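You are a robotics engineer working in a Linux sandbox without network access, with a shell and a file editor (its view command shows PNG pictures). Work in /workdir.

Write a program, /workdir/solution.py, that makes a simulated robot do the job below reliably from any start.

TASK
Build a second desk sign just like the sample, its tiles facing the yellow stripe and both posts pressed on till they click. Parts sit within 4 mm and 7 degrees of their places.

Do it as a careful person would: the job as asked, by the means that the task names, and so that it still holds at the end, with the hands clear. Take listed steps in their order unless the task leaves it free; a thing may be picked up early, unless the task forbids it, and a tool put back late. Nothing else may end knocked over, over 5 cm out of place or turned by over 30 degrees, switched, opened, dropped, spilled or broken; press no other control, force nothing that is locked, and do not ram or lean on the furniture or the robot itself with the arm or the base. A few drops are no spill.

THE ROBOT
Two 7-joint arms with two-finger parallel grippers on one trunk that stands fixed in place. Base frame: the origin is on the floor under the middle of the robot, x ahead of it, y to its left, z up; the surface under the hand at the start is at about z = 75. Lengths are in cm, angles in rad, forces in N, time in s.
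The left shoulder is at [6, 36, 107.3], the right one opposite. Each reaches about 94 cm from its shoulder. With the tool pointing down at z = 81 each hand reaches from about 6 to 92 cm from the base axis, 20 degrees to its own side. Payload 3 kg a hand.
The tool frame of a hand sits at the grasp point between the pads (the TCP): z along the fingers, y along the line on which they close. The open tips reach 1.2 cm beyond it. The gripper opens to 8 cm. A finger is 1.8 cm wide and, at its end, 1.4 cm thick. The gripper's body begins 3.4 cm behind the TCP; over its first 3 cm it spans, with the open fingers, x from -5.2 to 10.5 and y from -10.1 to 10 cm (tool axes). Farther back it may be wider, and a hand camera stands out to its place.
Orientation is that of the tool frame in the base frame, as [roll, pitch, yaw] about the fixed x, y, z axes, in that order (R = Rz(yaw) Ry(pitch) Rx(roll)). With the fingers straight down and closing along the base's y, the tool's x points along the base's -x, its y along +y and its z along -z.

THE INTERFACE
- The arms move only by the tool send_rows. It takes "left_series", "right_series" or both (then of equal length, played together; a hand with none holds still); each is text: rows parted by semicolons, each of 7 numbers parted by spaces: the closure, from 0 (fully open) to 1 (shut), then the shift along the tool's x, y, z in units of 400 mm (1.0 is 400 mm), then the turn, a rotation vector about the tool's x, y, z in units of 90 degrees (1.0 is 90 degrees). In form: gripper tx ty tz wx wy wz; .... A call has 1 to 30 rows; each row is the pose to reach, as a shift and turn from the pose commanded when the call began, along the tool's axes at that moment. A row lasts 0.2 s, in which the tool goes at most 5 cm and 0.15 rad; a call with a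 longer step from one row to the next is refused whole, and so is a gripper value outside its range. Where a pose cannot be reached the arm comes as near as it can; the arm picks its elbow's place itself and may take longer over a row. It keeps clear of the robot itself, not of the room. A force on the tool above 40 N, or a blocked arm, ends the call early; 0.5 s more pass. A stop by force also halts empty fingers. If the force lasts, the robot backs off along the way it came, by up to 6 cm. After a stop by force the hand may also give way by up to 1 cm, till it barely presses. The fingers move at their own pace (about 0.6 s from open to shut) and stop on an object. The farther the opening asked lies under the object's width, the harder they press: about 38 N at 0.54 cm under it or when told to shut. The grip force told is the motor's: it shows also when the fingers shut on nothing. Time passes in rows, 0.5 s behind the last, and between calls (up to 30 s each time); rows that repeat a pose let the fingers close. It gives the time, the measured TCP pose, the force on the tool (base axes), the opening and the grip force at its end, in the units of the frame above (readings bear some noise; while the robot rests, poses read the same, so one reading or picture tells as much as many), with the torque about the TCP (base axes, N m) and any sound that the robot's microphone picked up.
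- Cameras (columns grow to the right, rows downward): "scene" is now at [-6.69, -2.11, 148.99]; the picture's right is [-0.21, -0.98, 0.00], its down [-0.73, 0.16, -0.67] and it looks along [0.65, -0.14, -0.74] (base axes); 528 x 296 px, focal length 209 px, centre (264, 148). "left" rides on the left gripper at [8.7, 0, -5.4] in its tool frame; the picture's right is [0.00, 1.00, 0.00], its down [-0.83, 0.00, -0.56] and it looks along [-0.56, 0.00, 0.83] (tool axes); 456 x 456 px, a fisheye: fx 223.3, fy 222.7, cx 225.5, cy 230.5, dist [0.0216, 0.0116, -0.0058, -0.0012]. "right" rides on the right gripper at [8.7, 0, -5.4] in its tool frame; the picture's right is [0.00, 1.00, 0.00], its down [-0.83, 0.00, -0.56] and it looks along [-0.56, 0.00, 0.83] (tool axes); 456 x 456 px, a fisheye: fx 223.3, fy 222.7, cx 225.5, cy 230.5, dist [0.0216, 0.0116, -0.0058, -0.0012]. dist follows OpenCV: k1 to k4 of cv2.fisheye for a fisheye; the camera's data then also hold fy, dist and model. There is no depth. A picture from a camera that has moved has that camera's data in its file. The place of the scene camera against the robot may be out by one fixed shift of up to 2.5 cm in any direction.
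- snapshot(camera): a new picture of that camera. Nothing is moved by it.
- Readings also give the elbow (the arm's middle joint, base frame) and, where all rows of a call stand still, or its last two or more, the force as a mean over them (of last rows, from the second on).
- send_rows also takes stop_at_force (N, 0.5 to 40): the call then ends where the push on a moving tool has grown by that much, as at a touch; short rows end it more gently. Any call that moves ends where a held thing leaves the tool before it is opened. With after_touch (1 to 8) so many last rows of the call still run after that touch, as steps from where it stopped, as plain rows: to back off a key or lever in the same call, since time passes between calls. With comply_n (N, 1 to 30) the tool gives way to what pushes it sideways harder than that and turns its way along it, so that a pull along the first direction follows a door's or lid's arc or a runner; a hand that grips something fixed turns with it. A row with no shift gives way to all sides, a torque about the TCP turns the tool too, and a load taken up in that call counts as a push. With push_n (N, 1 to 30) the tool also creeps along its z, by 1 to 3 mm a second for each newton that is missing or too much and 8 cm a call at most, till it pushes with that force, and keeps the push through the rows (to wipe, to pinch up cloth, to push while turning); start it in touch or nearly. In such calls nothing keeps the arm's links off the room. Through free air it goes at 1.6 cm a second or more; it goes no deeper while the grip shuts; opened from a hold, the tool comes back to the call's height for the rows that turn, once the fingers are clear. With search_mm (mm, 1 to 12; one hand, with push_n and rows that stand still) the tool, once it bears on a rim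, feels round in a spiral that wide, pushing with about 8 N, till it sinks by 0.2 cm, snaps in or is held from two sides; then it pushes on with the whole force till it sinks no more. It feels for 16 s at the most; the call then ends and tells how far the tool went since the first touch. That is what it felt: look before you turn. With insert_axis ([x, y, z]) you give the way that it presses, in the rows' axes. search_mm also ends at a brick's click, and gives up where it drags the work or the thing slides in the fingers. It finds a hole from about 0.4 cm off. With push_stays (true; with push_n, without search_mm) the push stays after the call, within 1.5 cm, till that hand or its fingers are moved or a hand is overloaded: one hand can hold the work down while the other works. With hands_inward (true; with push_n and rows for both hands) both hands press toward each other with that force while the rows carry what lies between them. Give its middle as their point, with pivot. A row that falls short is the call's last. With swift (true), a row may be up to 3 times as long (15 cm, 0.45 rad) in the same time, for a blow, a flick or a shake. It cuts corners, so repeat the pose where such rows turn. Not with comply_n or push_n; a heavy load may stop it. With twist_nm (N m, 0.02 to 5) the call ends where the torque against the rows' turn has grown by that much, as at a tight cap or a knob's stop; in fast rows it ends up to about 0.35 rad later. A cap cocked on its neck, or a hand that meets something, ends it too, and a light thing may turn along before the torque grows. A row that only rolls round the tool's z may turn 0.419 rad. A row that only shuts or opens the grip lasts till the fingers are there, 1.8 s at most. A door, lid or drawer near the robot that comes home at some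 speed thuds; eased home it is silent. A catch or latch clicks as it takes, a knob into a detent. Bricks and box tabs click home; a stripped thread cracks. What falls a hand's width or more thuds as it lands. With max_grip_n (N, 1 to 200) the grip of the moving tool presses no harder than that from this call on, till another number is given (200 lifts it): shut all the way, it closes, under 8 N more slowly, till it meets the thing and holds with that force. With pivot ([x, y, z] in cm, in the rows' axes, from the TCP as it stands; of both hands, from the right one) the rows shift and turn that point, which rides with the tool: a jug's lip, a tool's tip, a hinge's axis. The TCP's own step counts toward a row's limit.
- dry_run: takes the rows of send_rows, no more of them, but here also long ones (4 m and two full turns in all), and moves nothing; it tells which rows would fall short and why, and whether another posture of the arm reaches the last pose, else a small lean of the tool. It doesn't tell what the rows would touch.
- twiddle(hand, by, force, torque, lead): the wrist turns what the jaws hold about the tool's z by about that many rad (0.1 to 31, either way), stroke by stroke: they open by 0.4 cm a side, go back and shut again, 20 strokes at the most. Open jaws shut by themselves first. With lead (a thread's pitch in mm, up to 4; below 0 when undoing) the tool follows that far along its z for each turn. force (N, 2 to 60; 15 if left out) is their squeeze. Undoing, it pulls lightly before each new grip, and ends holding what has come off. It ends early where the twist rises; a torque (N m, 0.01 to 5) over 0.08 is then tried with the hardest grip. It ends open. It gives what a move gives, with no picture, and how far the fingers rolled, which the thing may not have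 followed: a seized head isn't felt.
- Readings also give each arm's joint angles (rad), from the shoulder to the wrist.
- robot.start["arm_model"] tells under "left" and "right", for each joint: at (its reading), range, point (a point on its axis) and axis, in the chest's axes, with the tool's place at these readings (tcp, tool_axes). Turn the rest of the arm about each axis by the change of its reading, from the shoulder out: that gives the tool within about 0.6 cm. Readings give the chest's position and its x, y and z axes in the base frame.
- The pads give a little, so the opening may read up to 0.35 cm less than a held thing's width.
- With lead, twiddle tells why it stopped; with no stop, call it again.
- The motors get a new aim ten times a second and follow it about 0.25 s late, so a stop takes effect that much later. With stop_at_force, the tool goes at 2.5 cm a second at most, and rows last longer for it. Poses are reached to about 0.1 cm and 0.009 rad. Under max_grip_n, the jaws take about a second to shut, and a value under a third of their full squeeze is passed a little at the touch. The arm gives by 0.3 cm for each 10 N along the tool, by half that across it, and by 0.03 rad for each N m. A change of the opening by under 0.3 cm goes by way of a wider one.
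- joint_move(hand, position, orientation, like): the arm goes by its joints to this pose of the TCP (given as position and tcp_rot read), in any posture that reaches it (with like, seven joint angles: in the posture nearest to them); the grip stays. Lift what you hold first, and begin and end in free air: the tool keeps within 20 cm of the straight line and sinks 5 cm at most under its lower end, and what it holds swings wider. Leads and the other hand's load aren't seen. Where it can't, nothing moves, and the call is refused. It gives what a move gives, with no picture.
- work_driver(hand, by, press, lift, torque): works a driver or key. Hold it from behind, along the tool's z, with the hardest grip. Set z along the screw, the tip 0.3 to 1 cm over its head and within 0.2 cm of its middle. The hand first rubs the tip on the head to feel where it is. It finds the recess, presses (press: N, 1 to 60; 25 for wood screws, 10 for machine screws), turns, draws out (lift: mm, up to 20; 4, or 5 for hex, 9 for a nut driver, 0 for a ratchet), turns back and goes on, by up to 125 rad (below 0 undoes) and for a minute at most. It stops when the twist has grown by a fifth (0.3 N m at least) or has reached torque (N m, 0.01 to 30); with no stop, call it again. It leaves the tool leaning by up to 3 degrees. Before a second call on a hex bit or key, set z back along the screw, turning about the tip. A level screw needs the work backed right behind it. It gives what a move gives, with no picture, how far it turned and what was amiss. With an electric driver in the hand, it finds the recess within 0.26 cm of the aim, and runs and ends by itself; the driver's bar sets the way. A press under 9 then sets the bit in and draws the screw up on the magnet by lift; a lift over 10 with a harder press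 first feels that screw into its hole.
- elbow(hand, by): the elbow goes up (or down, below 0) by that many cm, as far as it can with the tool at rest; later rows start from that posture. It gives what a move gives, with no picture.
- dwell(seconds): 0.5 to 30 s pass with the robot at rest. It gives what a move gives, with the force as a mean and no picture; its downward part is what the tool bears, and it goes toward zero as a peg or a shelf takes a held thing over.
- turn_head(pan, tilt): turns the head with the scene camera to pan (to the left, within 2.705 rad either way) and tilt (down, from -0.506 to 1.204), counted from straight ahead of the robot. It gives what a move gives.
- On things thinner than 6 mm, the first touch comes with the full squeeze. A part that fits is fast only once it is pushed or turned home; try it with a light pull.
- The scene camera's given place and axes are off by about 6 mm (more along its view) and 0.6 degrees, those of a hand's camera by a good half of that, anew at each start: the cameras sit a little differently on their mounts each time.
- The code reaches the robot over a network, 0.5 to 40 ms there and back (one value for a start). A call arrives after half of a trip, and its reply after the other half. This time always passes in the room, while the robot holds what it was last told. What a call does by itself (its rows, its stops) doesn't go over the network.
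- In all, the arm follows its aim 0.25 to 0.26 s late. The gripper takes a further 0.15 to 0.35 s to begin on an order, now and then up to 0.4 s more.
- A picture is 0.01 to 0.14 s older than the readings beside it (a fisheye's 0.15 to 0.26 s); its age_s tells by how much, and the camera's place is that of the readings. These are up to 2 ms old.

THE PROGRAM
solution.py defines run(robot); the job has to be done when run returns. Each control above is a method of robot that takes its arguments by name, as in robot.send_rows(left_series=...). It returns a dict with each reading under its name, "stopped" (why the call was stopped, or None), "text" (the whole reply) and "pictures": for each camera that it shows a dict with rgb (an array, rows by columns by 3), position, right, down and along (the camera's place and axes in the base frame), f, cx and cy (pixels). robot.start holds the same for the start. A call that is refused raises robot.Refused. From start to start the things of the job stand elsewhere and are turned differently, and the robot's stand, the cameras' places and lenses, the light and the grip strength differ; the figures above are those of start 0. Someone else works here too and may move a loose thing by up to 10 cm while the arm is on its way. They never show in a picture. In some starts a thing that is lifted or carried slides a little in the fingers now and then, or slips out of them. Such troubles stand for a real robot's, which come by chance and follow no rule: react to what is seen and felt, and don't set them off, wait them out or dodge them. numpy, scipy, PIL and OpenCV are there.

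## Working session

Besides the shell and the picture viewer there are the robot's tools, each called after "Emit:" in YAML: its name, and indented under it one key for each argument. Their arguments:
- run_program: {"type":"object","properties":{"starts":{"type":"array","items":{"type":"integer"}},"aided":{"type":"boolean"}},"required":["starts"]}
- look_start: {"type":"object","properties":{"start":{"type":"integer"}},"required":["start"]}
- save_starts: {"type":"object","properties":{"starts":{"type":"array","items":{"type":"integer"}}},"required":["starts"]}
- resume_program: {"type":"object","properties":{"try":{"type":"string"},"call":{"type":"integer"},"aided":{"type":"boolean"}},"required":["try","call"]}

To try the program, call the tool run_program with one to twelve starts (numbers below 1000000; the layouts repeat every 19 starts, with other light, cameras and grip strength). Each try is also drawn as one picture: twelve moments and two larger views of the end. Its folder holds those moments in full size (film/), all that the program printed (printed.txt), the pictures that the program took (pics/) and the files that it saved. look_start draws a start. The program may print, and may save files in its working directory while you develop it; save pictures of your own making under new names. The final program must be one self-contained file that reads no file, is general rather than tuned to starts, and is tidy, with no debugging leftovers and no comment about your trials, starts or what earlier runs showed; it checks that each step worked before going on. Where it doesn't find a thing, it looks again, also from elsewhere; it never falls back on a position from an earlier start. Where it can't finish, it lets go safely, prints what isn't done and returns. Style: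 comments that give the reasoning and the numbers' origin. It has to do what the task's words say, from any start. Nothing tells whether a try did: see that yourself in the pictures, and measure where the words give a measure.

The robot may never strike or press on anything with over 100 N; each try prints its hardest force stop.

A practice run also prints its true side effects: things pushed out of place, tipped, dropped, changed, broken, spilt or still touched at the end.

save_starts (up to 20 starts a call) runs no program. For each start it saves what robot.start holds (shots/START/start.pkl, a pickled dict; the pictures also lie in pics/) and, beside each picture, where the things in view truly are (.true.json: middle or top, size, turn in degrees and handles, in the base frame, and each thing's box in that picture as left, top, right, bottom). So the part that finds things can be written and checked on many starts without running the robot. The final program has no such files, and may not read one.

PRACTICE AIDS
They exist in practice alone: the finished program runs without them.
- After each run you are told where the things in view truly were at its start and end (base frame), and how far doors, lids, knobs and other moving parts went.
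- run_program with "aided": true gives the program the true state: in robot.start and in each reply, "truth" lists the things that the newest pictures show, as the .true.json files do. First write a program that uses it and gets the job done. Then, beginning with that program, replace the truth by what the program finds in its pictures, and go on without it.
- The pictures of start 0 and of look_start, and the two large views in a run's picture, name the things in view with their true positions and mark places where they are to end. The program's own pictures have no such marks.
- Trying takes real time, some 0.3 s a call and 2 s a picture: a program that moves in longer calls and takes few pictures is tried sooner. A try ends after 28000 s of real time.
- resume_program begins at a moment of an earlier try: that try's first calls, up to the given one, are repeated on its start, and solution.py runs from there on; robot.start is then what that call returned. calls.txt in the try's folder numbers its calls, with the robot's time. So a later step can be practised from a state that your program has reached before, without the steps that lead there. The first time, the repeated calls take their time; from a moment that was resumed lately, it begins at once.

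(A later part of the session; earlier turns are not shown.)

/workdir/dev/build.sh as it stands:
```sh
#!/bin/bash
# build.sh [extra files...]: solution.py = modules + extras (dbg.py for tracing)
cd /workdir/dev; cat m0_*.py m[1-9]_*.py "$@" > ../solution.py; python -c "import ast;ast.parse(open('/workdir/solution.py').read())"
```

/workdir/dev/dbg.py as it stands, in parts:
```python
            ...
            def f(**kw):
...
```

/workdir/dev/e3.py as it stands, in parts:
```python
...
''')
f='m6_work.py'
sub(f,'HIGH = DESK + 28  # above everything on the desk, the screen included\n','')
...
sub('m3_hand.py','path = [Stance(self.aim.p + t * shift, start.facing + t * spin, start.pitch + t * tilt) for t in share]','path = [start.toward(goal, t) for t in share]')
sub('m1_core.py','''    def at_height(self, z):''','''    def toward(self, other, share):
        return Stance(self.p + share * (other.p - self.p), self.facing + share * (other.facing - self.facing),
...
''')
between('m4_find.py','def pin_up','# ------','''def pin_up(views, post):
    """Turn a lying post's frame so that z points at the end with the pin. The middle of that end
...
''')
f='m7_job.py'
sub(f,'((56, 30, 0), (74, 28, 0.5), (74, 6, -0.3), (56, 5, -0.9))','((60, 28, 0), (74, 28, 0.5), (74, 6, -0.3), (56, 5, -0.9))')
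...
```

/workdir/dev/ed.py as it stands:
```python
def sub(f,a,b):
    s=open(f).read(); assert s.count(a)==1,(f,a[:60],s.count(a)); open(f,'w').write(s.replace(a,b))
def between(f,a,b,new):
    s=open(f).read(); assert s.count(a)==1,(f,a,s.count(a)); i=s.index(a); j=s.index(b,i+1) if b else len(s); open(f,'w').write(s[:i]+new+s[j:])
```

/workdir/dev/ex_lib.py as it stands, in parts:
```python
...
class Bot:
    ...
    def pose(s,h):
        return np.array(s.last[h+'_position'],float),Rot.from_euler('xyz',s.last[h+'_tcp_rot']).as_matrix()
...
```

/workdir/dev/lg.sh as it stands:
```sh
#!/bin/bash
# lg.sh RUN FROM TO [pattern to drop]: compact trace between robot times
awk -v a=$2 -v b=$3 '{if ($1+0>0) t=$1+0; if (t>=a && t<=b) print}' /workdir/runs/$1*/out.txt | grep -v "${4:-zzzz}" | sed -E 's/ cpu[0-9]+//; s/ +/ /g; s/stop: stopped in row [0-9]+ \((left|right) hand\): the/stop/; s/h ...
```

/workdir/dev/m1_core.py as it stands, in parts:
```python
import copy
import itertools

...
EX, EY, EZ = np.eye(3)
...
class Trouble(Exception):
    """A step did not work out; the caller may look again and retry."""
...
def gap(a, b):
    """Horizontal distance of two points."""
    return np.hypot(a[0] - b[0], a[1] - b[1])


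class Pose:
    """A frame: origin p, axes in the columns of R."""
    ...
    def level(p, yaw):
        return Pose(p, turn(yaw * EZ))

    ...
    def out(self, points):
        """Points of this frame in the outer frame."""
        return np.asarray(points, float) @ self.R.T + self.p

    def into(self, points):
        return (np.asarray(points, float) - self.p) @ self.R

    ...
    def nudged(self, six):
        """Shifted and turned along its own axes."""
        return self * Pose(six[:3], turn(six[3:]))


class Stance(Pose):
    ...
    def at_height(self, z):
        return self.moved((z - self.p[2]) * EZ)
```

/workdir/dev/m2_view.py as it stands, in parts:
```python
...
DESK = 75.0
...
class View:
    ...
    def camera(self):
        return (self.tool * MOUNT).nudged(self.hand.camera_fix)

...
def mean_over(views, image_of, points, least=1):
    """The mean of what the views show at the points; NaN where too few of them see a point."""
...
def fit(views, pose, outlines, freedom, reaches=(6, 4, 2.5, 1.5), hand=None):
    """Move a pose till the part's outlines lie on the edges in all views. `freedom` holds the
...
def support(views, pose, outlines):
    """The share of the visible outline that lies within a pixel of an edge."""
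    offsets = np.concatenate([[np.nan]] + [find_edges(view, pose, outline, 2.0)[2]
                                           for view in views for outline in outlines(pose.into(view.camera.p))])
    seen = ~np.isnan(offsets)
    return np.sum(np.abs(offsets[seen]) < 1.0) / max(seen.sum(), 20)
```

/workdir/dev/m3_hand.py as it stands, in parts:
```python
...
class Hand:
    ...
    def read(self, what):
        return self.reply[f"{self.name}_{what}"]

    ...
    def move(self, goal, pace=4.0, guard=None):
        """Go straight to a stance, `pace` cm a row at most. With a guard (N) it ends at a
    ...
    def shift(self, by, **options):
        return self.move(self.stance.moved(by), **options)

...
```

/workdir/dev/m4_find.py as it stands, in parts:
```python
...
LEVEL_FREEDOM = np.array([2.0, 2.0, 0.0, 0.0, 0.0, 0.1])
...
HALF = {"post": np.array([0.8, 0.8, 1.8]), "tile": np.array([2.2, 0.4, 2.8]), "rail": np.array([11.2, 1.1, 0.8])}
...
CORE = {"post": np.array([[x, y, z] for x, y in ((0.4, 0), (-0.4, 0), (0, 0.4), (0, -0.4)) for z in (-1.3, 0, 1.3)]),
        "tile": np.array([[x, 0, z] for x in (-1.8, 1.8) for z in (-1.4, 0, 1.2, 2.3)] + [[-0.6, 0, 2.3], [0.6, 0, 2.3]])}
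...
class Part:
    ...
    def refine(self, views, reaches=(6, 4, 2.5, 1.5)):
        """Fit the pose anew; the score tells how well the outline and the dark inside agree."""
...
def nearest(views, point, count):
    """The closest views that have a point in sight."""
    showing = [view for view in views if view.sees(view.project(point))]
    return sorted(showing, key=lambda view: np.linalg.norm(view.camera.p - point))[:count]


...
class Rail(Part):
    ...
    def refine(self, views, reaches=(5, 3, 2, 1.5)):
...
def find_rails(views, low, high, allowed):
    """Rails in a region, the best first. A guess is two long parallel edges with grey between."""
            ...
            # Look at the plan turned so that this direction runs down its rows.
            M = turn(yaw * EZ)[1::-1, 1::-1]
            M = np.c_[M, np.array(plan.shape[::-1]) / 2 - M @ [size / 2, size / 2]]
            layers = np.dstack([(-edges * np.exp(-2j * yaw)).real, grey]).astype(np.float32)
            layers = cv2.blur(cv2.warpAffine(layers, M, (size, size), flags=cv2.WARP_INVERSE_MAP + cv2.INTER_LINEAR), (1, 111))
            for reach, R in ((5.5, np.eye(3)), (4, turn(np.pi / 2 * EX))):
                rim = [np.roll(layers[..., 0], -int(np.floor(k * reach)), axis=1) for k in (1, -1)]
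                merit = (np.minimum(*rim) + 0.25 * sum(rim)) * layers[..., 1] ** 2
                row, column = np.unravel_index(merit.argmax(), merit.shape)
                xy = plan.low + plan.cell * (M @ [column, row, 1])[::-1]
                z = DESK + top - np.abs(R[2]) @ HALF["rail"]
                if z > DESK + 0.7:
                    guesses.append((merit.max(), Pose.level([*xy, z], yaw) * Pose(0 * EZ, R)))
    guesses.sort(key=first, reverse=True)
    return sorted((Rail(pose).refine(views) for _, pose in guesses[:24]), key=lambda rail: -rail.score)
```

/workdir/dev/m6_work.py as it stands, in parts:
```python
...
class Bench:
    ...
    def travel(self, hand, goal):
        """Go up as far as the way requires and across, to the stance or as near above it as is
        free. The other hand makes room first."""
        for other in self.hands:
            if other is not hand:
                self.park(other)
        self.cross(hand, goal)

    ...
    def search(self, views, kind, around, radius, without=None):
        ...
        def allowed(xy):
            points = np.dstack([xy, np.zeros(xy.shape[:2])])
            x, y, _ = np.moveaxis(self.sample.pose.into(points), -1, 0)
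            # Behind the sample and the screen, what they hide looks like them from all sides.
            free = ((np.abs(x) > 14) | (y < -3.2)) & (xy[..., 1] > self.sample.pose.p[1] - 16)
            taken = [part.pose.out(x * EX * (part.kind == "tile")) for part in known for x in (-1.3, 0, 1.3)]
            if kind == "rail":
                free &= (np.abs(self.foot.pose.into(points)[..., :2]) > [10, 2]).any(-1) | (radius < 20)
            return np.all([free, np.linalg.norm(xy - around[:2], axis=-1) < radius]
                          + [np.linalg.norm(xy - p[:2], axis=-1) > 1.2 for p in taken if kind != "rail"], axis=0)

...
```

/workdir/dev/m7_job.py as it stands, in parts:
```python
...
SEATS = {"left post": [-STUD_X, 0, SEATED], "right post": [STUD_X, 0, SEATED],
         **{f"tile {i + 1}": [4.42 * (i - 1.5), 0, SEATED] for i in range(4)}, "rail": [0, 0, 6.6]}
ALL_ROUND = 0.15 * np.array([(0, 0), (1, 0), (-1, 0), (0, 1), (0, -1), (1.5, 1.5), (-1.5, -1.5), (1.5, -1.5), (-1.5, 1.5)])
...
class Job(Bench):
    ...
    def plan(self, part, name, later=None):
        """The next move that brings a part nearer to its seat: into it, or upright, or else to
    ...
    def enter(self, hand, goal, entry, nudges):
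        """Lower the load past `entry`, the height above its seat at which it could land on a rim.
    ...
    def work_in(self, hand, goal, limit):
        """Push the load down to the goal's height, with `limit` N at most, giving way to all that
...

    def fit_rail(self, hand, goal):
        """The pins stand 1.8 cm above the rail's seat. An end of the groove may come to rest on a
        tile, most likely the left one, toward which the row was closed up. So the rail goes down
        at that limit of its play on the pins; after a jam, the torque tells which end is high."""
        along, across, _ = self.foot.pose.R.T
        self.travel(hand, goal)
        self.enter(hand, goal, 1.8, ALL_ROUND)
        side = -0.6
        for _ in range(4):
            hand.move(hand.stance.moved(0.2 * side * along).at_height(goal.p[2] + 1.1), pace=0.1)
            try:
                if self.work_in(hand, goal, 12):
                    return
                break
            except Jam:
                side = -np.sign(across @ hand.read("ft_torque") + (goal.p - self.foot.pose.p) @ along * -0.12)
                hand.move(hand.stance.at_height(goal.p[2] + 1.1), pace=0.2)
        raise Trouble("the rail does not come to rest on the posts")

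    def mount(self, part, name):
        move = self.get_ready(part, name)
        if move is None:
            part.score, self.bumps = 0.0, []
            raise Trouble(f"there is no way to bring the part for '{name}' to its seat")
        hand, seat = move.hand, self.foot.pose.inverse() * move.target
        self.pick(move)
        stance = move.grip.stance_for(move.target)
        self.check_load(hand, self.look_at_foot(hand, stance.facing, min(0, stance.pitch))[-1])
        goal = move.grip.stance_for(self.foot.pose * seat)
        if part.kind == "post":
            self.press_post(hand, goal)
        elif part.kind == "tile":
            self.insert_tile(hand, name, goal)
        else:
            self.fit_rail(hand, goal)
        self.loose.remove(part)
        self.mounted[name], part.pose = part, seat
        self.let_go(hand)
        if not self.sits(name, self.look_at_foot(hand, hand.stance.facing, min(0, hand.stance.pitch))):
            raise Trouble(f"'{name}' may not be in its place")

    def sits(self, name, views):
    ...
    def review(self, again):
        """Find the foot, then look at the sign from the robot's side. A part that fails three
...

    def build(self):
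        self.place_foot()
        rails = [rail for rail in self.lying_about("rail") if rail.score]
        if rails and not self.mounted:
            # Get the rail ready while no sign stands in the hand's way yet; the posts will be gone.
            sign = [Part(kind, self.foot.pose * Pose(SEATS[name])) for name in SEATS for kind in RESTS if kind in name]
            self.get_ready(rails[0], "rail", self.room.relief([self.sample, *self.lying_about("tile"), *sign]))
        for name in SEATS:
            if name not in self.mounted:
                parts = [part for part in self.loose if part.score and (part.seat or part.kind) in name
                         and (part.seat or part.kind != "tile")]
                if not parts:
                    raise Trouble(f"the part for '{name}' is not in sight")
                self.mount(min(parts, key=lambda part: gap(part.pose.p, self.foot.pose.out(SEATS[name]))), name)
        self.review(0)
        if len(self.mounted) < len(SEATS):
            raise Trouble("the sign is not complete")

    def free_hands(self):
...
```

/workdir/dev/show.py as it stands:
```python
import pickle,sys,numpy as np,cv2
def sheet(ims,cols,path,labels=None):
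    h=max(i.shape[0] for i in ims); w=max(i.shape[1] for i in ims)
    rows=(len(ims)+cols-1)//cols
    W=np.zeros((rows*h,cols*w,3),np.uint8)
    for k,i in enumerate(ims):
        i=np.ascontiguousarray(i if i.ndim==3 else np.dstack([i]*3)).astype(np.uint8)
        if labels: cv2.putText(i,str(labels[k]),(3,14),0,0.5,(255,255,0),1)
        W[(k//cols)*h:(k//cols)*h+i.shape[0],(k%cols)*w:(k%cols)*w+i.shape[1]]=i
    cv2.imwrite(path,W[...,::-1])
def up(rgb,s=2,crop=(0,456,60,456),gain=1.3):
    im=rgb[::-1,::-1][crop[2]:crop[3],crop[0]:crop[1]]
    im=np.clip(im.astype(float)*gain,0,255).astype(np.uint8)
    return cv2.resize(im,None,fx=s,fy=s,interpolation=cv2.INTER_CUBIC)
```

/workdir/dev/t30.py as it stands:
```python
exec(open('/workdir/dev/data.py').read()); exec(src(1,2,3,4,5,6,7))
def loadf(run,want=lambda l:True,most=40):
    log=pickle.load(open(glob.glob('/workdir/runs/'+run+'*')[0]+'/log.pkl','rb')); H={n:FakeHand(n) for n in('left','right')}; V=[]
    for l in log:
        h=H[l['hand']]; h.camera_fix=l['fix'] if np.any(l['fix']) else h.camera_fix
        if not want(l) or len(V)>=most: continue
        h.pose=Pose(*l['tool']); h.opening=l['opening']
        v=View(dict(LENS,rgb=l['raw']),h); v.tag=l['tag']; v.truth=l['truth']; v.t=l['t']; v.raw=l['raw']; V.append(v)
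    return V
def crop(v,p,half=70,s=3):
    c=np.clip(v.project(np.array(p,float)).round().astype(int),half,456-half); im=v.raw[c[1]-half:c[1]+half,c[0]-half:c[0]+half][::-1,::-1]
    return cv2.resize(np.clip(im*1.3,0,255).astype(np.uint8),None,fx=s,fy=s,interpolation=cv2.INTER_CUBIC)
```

```bash
cd /workdir/dev; cat > e4.py <<'E'
from ed import *
between('m7_job.py','''    def fit_rail''','''    def mount''','''    def fit_rail(self, hand, goal):
        """The pins stand 1.8 cm above the rail's seat. An end of the groove may come to rest on a
        tile, most likely the left one, toward which the row was closed up. So the rail goes down
        at the left limit of its play on the pins, and after two jams at the right one."""
        self.travel(hand, goal)
        self.enter(hand, goal, 1.8, ALL_ROUND)
        for x in (-0.12, -0.2, 0.4, 0.2):
            hand.move(hand.stance.at_height(goal.p[2] + 1.1), pace=0.2)
            hand.shift(x * self.foot.pose.R[:, 0], pace=0.1)
            with contextlib.suppress(Jam):
                if self.work_in(hand, goal, 12):
                    return
                break
        raise Trouble("the rail does not come to rest on the posts")

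''')
sub('m1_core.py','import copy\n','import contextlib\nimport copy\n')
E
python3 e4.py; cat > t42.py <<'E'
exec(open('/workdir/dev/t30.py').read())
np.set_printoptions(precision=2,suppress=True)
for run,t0 in (('016_start78',1562),('016_start79',657),('016_start82',665),('013_start57',520),('013_start66',450)):
    V=loadf(run,lambda l:l['t']>t0 and 'look_at' in l['tag'],6)
    for i in range(0,len(V)-1,2):
        W=V[i:i+2]; f=W[0].truth['sign foot'][0]; foot=Pose.level([*f['centre'][:2],75],np.radians(f['yaw']))
        foot=fit(V[:2],foot,stripe_outlines,LEVEL_FREEDOM); seat=foot*Pose([0,0,6.6]); part=Rail(seat)
        poses=[seat.nudged([0,0,(a+b)/2,0,(a-b)/19.8,0]) for a in(0,.8) for b in(0,.8)]
        fits=[support(W,fit(W,p,part.outlines,[0.1,0.05,0.03,0.02,0.002,0.005],(3,2,1.5)),part.outlines) for p in poses]
        dk=[np.nan_to_num(mean_over(W,lambda v:v.black,(foot*Pose(SEATS[n])).out(CORE[k][CORE[k][:,2]<=0]))).mean() for n in SEATS for k in('post','tile') if k in n]
        print(run,int(W[0].t),W[0].tag[-12:],W[0].truth['top rail'][0]['centre'][2],np.array(fits),np.array(dk),foot.into(poses[1].out([[-9.9,0,0],[9.9,0,0]]))[:,2])
E
python3 t42.py; W=200 ./lg.sh 016_start78 0 100 | grep -v "^ *sample" | head; W=200 ./lg.sh 016_start78 790 840 | tail -8
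```

```text
016_start78 1567 look_at_foot 82.0 [0.43 0.18 0.87 0.22] [1.   0.7  0.77 1.   1.   0.88] [6.6 7.4]
016_start78 1575 look_at_sign 82.0 [0.42 0.24 0.91 0.36] [1.   1.   1.   1.   1.   0.97] [6.6 7.4]
016_start79 662 look_at_foot 81.6 [0.82 0.15 0.23 0.08] [0.62 0.68 0.52 0.56 0.61 0.61] [6.6 7.4]
016_start79 670 look_at_sign 81.6 [0.85 0.31 0.27 0.28] [1.  1.  1.  1.  1.  0.8] [6.6 7.4]
016_start82 669 look_at_foot 81.6 [0.81 0.23 0.24 0.11] [0.75 0.66 0.57 0.67 0.54 0.49] [6.6 7.4]
016_start82 686 look_at_sign 81.6 [0.93 0.41 0.31 0.27] [1. 1. 1. 1. 1. 1.] [6.6 7.4]
016_start82 690 look_at_sign 81.6 [0.86 0.38 0.83 0.25] [0. 0. 0. 0. 0. 0.] [6.6 7.4]
013_start57 573 look_at_foot 81.6 [0.77 0.23 0.32 0.09] [0.86 0.67 0.88 0.68 0.62 0.56] [6.6 7.4]
013_start66 472 look_at_foot 81.6 [0.83 0.21 0.3  0.09] [0.88 0.88 1.   1.   1.   1.  ] [6.6 7.4]
 0.0 free_hands
 7.7 survey 0
 57.7 = calibrate [-0.09 -0.21 -0.35 0.14 0.06 -0.07] P[57.89 -3.46 75.] y-63.0 [1. 1. 1. 1.]
 86.0 = calibrate [0.08 -0.19 -0.23 -0.06 0.02 -0.03] P[57.9 -3.46 75.] y-62.7 [1. 1. 1. 1.]
 86.0 = search post r100: post@[68.62 -21.9 76.8] y-9 up[0. 0. 1.] s0.86 | post@[61.91 -22.78 75.8] y5 up[0. 1. 0.] s0.67 | post@[73.55 19.38 78.] y-1 up[0. 0. 1.] s0.48 | post@[98.47 42.46 76.] y14 u
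 86.0 = search tile r100: tile@[74.02 14.06 79.] y98 up[0. 0. 1.] s0.90 | tile@[72.41 27.18 79.] y96 up[0. 0. 1.] s0.86 | tile@[64.09 26.12 79.] y98 up[0. 0. 1.] s0.85 | tile@[64.85 19.61 79.] y98 up[
 86.0 = search rail r100: rail@[59.77 -2.19 76.1] y117 up[0. 1. -0.] s0.35 | rail@[59.72 -2.05 76.16] y117 up[-0. -0.01 1.] s0.32 | rail@[60.01 -2.65 76.1] y117 up[-0. 1. -0.] s0.30 | rail@[59.99 -2.4
 86.0 !! TROUBLE a rail is not in sight
 86.0 free_hands
 808.8 enter right S[62.36 -12.29 79.8] y-30 p-0.01 1.00
 815.1 = enter miss [-0.07 0.01 0.68]
 820.7 * call 446 stop: None heard: snap [62.32 -12.23 79.82] F [-2.9 1.5 2.9]
 827.4 = work_in True miss [-0.07 -0. 0.02] 0.45(1 0 -0) 0.36(1 1 -0) 0.19(1 1 -2) 0.12(-1 -1 1) 0.02(-1 -2 2) 0.03(-2 -0 4) 0.02(0 -3 9) 0.02(0 -5 10) 0.02(1 -2 12) 0.02(2 -0 16) 0.02(-1 4 6)
 835.3 = locate_foot P[57.87 -3.51 75.] y-63.0
 835.3 = sits right post False 0.50
 835.3 !! TROUBLE 'right post' may not be in its place
 835.3 free_hands
```

```bash
cd /workdir/dev; cat > e4.py <<'E'
from ed import *
sub('m7_job.py','''            raise Trouble(f"'{name}' may not be in its place")
''','''            self.make_sure()
''')
sub('m7_job.py','''        self.review(0)
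        if len(self.mounted) < len(SEATS):
            raise Trouble("the sign is not complete")
''','''        self.make_sure()
''')
sub('m7_job.py','''    def build(self):
''','''    def make_sure(self):
        count = len(self.mounted)
        self.review(0)
        if len(self.mounted) < count:
            raise Trouble("a part is not in its place")

    def build(self):
''')
E
python3 e4.py; cat > t43.py <<'E'
exec(open('/workdir/dev/t30.py').read())
from show import *
np.set_printoptions(precision=2,suppress=True)
V=loadf('016_start78',lambda l:l['t']<87,16)
r=V[-1].truth['top rail'][0]; print(r, V[-1].truth['sample sign'])
p=np.array(r['centre'])
R=find_rails(V,(32,-50),(95,52),lambda xy:np.ones(xy.shape[:2],bool))
for q in R[:24]: print(q.pose.p,round(np.degrees(q.pose.yaw)),round(q.score,2),end=' | ')
N=nearest(V,p,6); print([(int(v.t),round(np.linalg.norm(v.camera.p-p))) for v in N])
sheet([crop(v,p,90,2) for v in N],3,'/tmp/a.png',[int(v.t) for v in N])
E
python3 t43.py
```

```text
{'name': 'top rail', 'centre': [71.7, -40.3, 76.6], 'size': [22.4, 2.2, 1.6], 'yaw': 116.0, 'tilt': 5, 'foot_top_z': [75.0, 78.3]} [{'name': 'sample sign', 'centre': [90.4, -34.8, 80.2], 'size': [22.4, 6.4, 10.4], 'yaw': -85.0, 'tilt': 0, 'foot_top_z': [75.0, 85.4]}]
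[59.77 -2.19 76.1 ] 117 0.34 | [59.68 -2.05 76.13] 117 0.32 | [60.07 -2.82 75.8 ] 117 0.3 | [59.66 -2.11 76.49] 117 0.3 | [60.06 -2.91 75.8 ] 121 0.28 | [59.17 -2.61 75.8 ] 125 0.28 | [59.9  -2.84 76.2 ] 120 0.28 | [59.68 -2.09 76.26] 119 0.28 | [60.07 -2.84 76.26] 121 0.27 | [59.14 -2.13 75.8 ] 110 0.24 | [59.79 -2.22 76.1 ] 115 0.24 | [59.94 -2.33 76.44] 116 0.24 | [59.89 -3.13 76.79] 118 0.22 | [59.19 -2.57 75.79] 126 0.21 | [59.57 -2.4  77.52] 117 0.2 | [59.67 -2.24 75.31] 119 0.2 | [59.6  -2.17 75.24] 118 0.18 | [60.33 -2.22 76.1 ] 122 0.18 | [59.87 -2.61 75.49] 114 0.17 | [59.91 -2.63 75.83] 117 0.17 | [59.63 -2.43 76.09] 117 0.17 | [59.73 -2.51 76.34] 118 0.15 | [59.36 -2.24 75.28] 116 0.15 | [59.8  -2.12 75.5 ] 112 0.15 | [(27, 38), (25, 41), (30, 47), (32, 49), (15, 60)]
```

View /tmp/a.png

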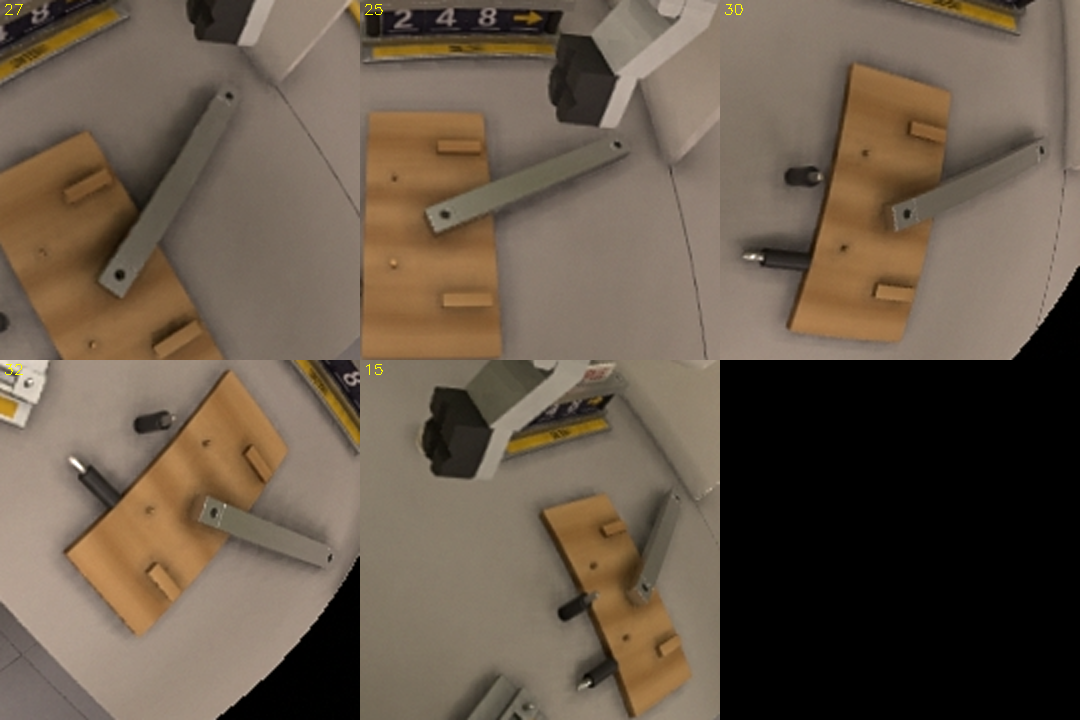

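```bash
cd /workdir/dev; cat > e4.py <<'E'
from ed import *
between('m4_find.py','''                row, column = np.unravel_index''',None,'''                z = DESK + top - np.abs(R[2]) @ HALF["rail"]
                # The best two of each direction, as the foot or a board may run the same way.
                for _ in range(2 * int(z > DESK + 0.7)):
                    row, column = np.unravel_index(merit.argmax(), merit.shape)
                    xy = plan.low + plan.cell * (M @ [column, row, 1])[::-1]
                    guesses.append((merit.max(), Pose.level([*xy, z], yaw) * Pose(0 * EZ, R)))
                    merit[max(0, row - 80):row + 80, max(0, column - 15):column + 15] = 0
    tried = []
    for _, pose in sorted(guesses, key=first, reverse=True):
        if len(tried) < 36 and sum(gap(pose.p, other.p) < 4 for other in tried) < 10:
            tried.append(pose)
    return sorted((Rail(pose).refine(views) for pose in tried), key=lambda rail: -rail.score)
''')
sub('m6_work.py','[..., :2]) > [10, 2]).any','[..., :2]) > [11, 3.3]).any')
E
python3 e4.py; python3 t43.py | cut -c1-600; cat t32.py; time python3 t32.py 0 1 2 4 5 7 8 10 11 14 15 17 2>&1 | cut -c1-200
```

```text
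{'name': 'top rail', 'centre': [71.7, -40.3, 76.6], 'size': [22.4, 2.2, 1.6], 'yaw': 116.0, 'tilt': 5, 'foot_top_z': [75.0, 78.3]} [{'name': 'sample sign', 'centre': [90.4, -34.8, 80.2], 'size': [22.4, 6.4, 10.4], 'yaw': -85.0, 'tilt': 0, 'foot_top_z': [75.0, 85.4]}]
[ 71.67 -40.37  76.42] 116 0.84 | [ 71.67 -40.38  76.41] 116 0.83 | [ 71.67 -40.38  76.42] 116 0.83 | [ 71.67 -40.38  76.42] 116 0.83 | [ 71.67 -40.38  76.43] 116 0.83 | [ 71.67 -40.38  76.43] 116 0.83 | [ 71.67 -40.38  76.42] 116 0.81 | [ 71.67 -40.37  76.43] 116 0.81 | [ 71.65 -40.45  76.66] 115 0.68 | [ 71.77 -40.46  77.  ] 116 0.63 | [59.77 -2.19 76.1 ] 117 0.34 | [59.68 -2.05 76.13] 117 0.32 | [60.07 -2.82 75.8 ] 117 0.3 | [60.06 -2.91 75.8 ] 121 0.28 | [ 86.28 -34.38  76.1 ] 101 0.28 | [ 85.52 -34.46  76.1 ] 94 0.24 | [58.84 -6.15 76.1 ] 119 0.24 | [ 86.16 -34.42  76.1 ] 102 0.24 | [ 85.
exec(open('tplan.py').read().split("if __name__")[0])
for k in map(int,sys.argv[1:]):
    V=loadc(k,['survey','cal']); foot,sample,rail,posts,tiles=true_parts(k,V); j=Job(RB); j.foot,j.sample=foot,sample; o=[]; t=time.time()
    for kind,true,most in(('post',posts,2),('tile',tiles,None),('rail',[rail],1)):
        f=j.search(V,kind,foot.pose.p,100); ok=[p for p in f if p.score>SURE[kind]][:most]; j.loose+=ok
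        e=[min(np.linalg.norm(p.pose.p-q.pose.p) for q in true) for p in f]
        o.append('%s %d/%d min%.2f err%.2f false%.2f'%(kind,sum(x<1 for x in e[:len(ok)]),len(ok),min(p.score for p in ok),max(e[:len(ok)]),max([p.score for p,x in zip(f,e) if x>1.5]+[0])))
    print(k,' | '.join(o),'%.0fs'%(time.time()-t),flush=True)
0 post 2/2 min0.91 err0.02 false0.52 | tile 6/6 min0.81 err0.08 false0.38 | rail 1/1 min0.93 err0.00 false0.33 12s
1 post 2/2 min0.83 err0.14 false0.52 | tile 6/6 min0.51 err0.20 false0.00 | rail 1/1 min0.62 err0.00 false0.33 13s
2 post 2/2 min0.75 err0.08 false0.53 | tile 6/6 min0.54 err0.20 false0.38 | rail 1/1 min0.80 err0.02 false0.21 13s
4 post 2/2 min0.95 err0.17 false0.53 | tile 6/6 min0.51 err0.23 false0.00 | rail 1/1 min0.85 err0.00 false0.49 14s
5 post 2/2 min0.94 err0.07 false0.55 | tile 6/7 min0.54 err24.06 false0.57 | rail 1/1 min0.86 err0.03 false0.29 12s
7 post 2/2 min0.91 err0.06 false0.54 | tile 6/6 min0.65 err0.24 false0.31 | rail 1/1 min0.83 err0.00 false0.37 14s
8 post 2/2 min0.94 err0.08 false0.57 | tile 6/6 min0.74 err0.16 false0.39 | rail 1/1 min0.81 err0.00 false0.28 14s
10 post 2/2 min0.91 err0.14 false0.61 | tile 6/6 min0.57 err0.15 false0.00 | rail 1/1 min0.92 err0.00 false0.32 15s
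11 post 2/2 min0.85 err0.05 false0.56 | tile 6/6 min0.76 err0.07 false0.00 | rail 1/1 min0.90 err0.02 false0.32 11s
14 post 2/2 min0.85 err0.06 false0.53 | tile 6/6 min0.52 err0.12 false0.31 | rail 1/1 min0.71 err0.00 false0.29 12s
15 post 2/2 min0.86 err0.06 false0.48 | tile 6/6 min0.65 err0.13 false0.34 | rail 1/1 min0.87 err0.00 false0.23 11s
17 post 2/2 min0.71 err0.07 false0.53 | tile 6/6 min0.62 err0.12 false0.37 | rail 1/1 min0.84 err0.01 false0.33 13s
real	2m38.837s
user	2m47.363s
sys	0m2.363s
```

```bash
cd /workdir/dev; ./build.sh dbg.py; python3 -c "import ast;ast.parse(open('/workdir/solution.py').read())"
```

```text
(no output)
```

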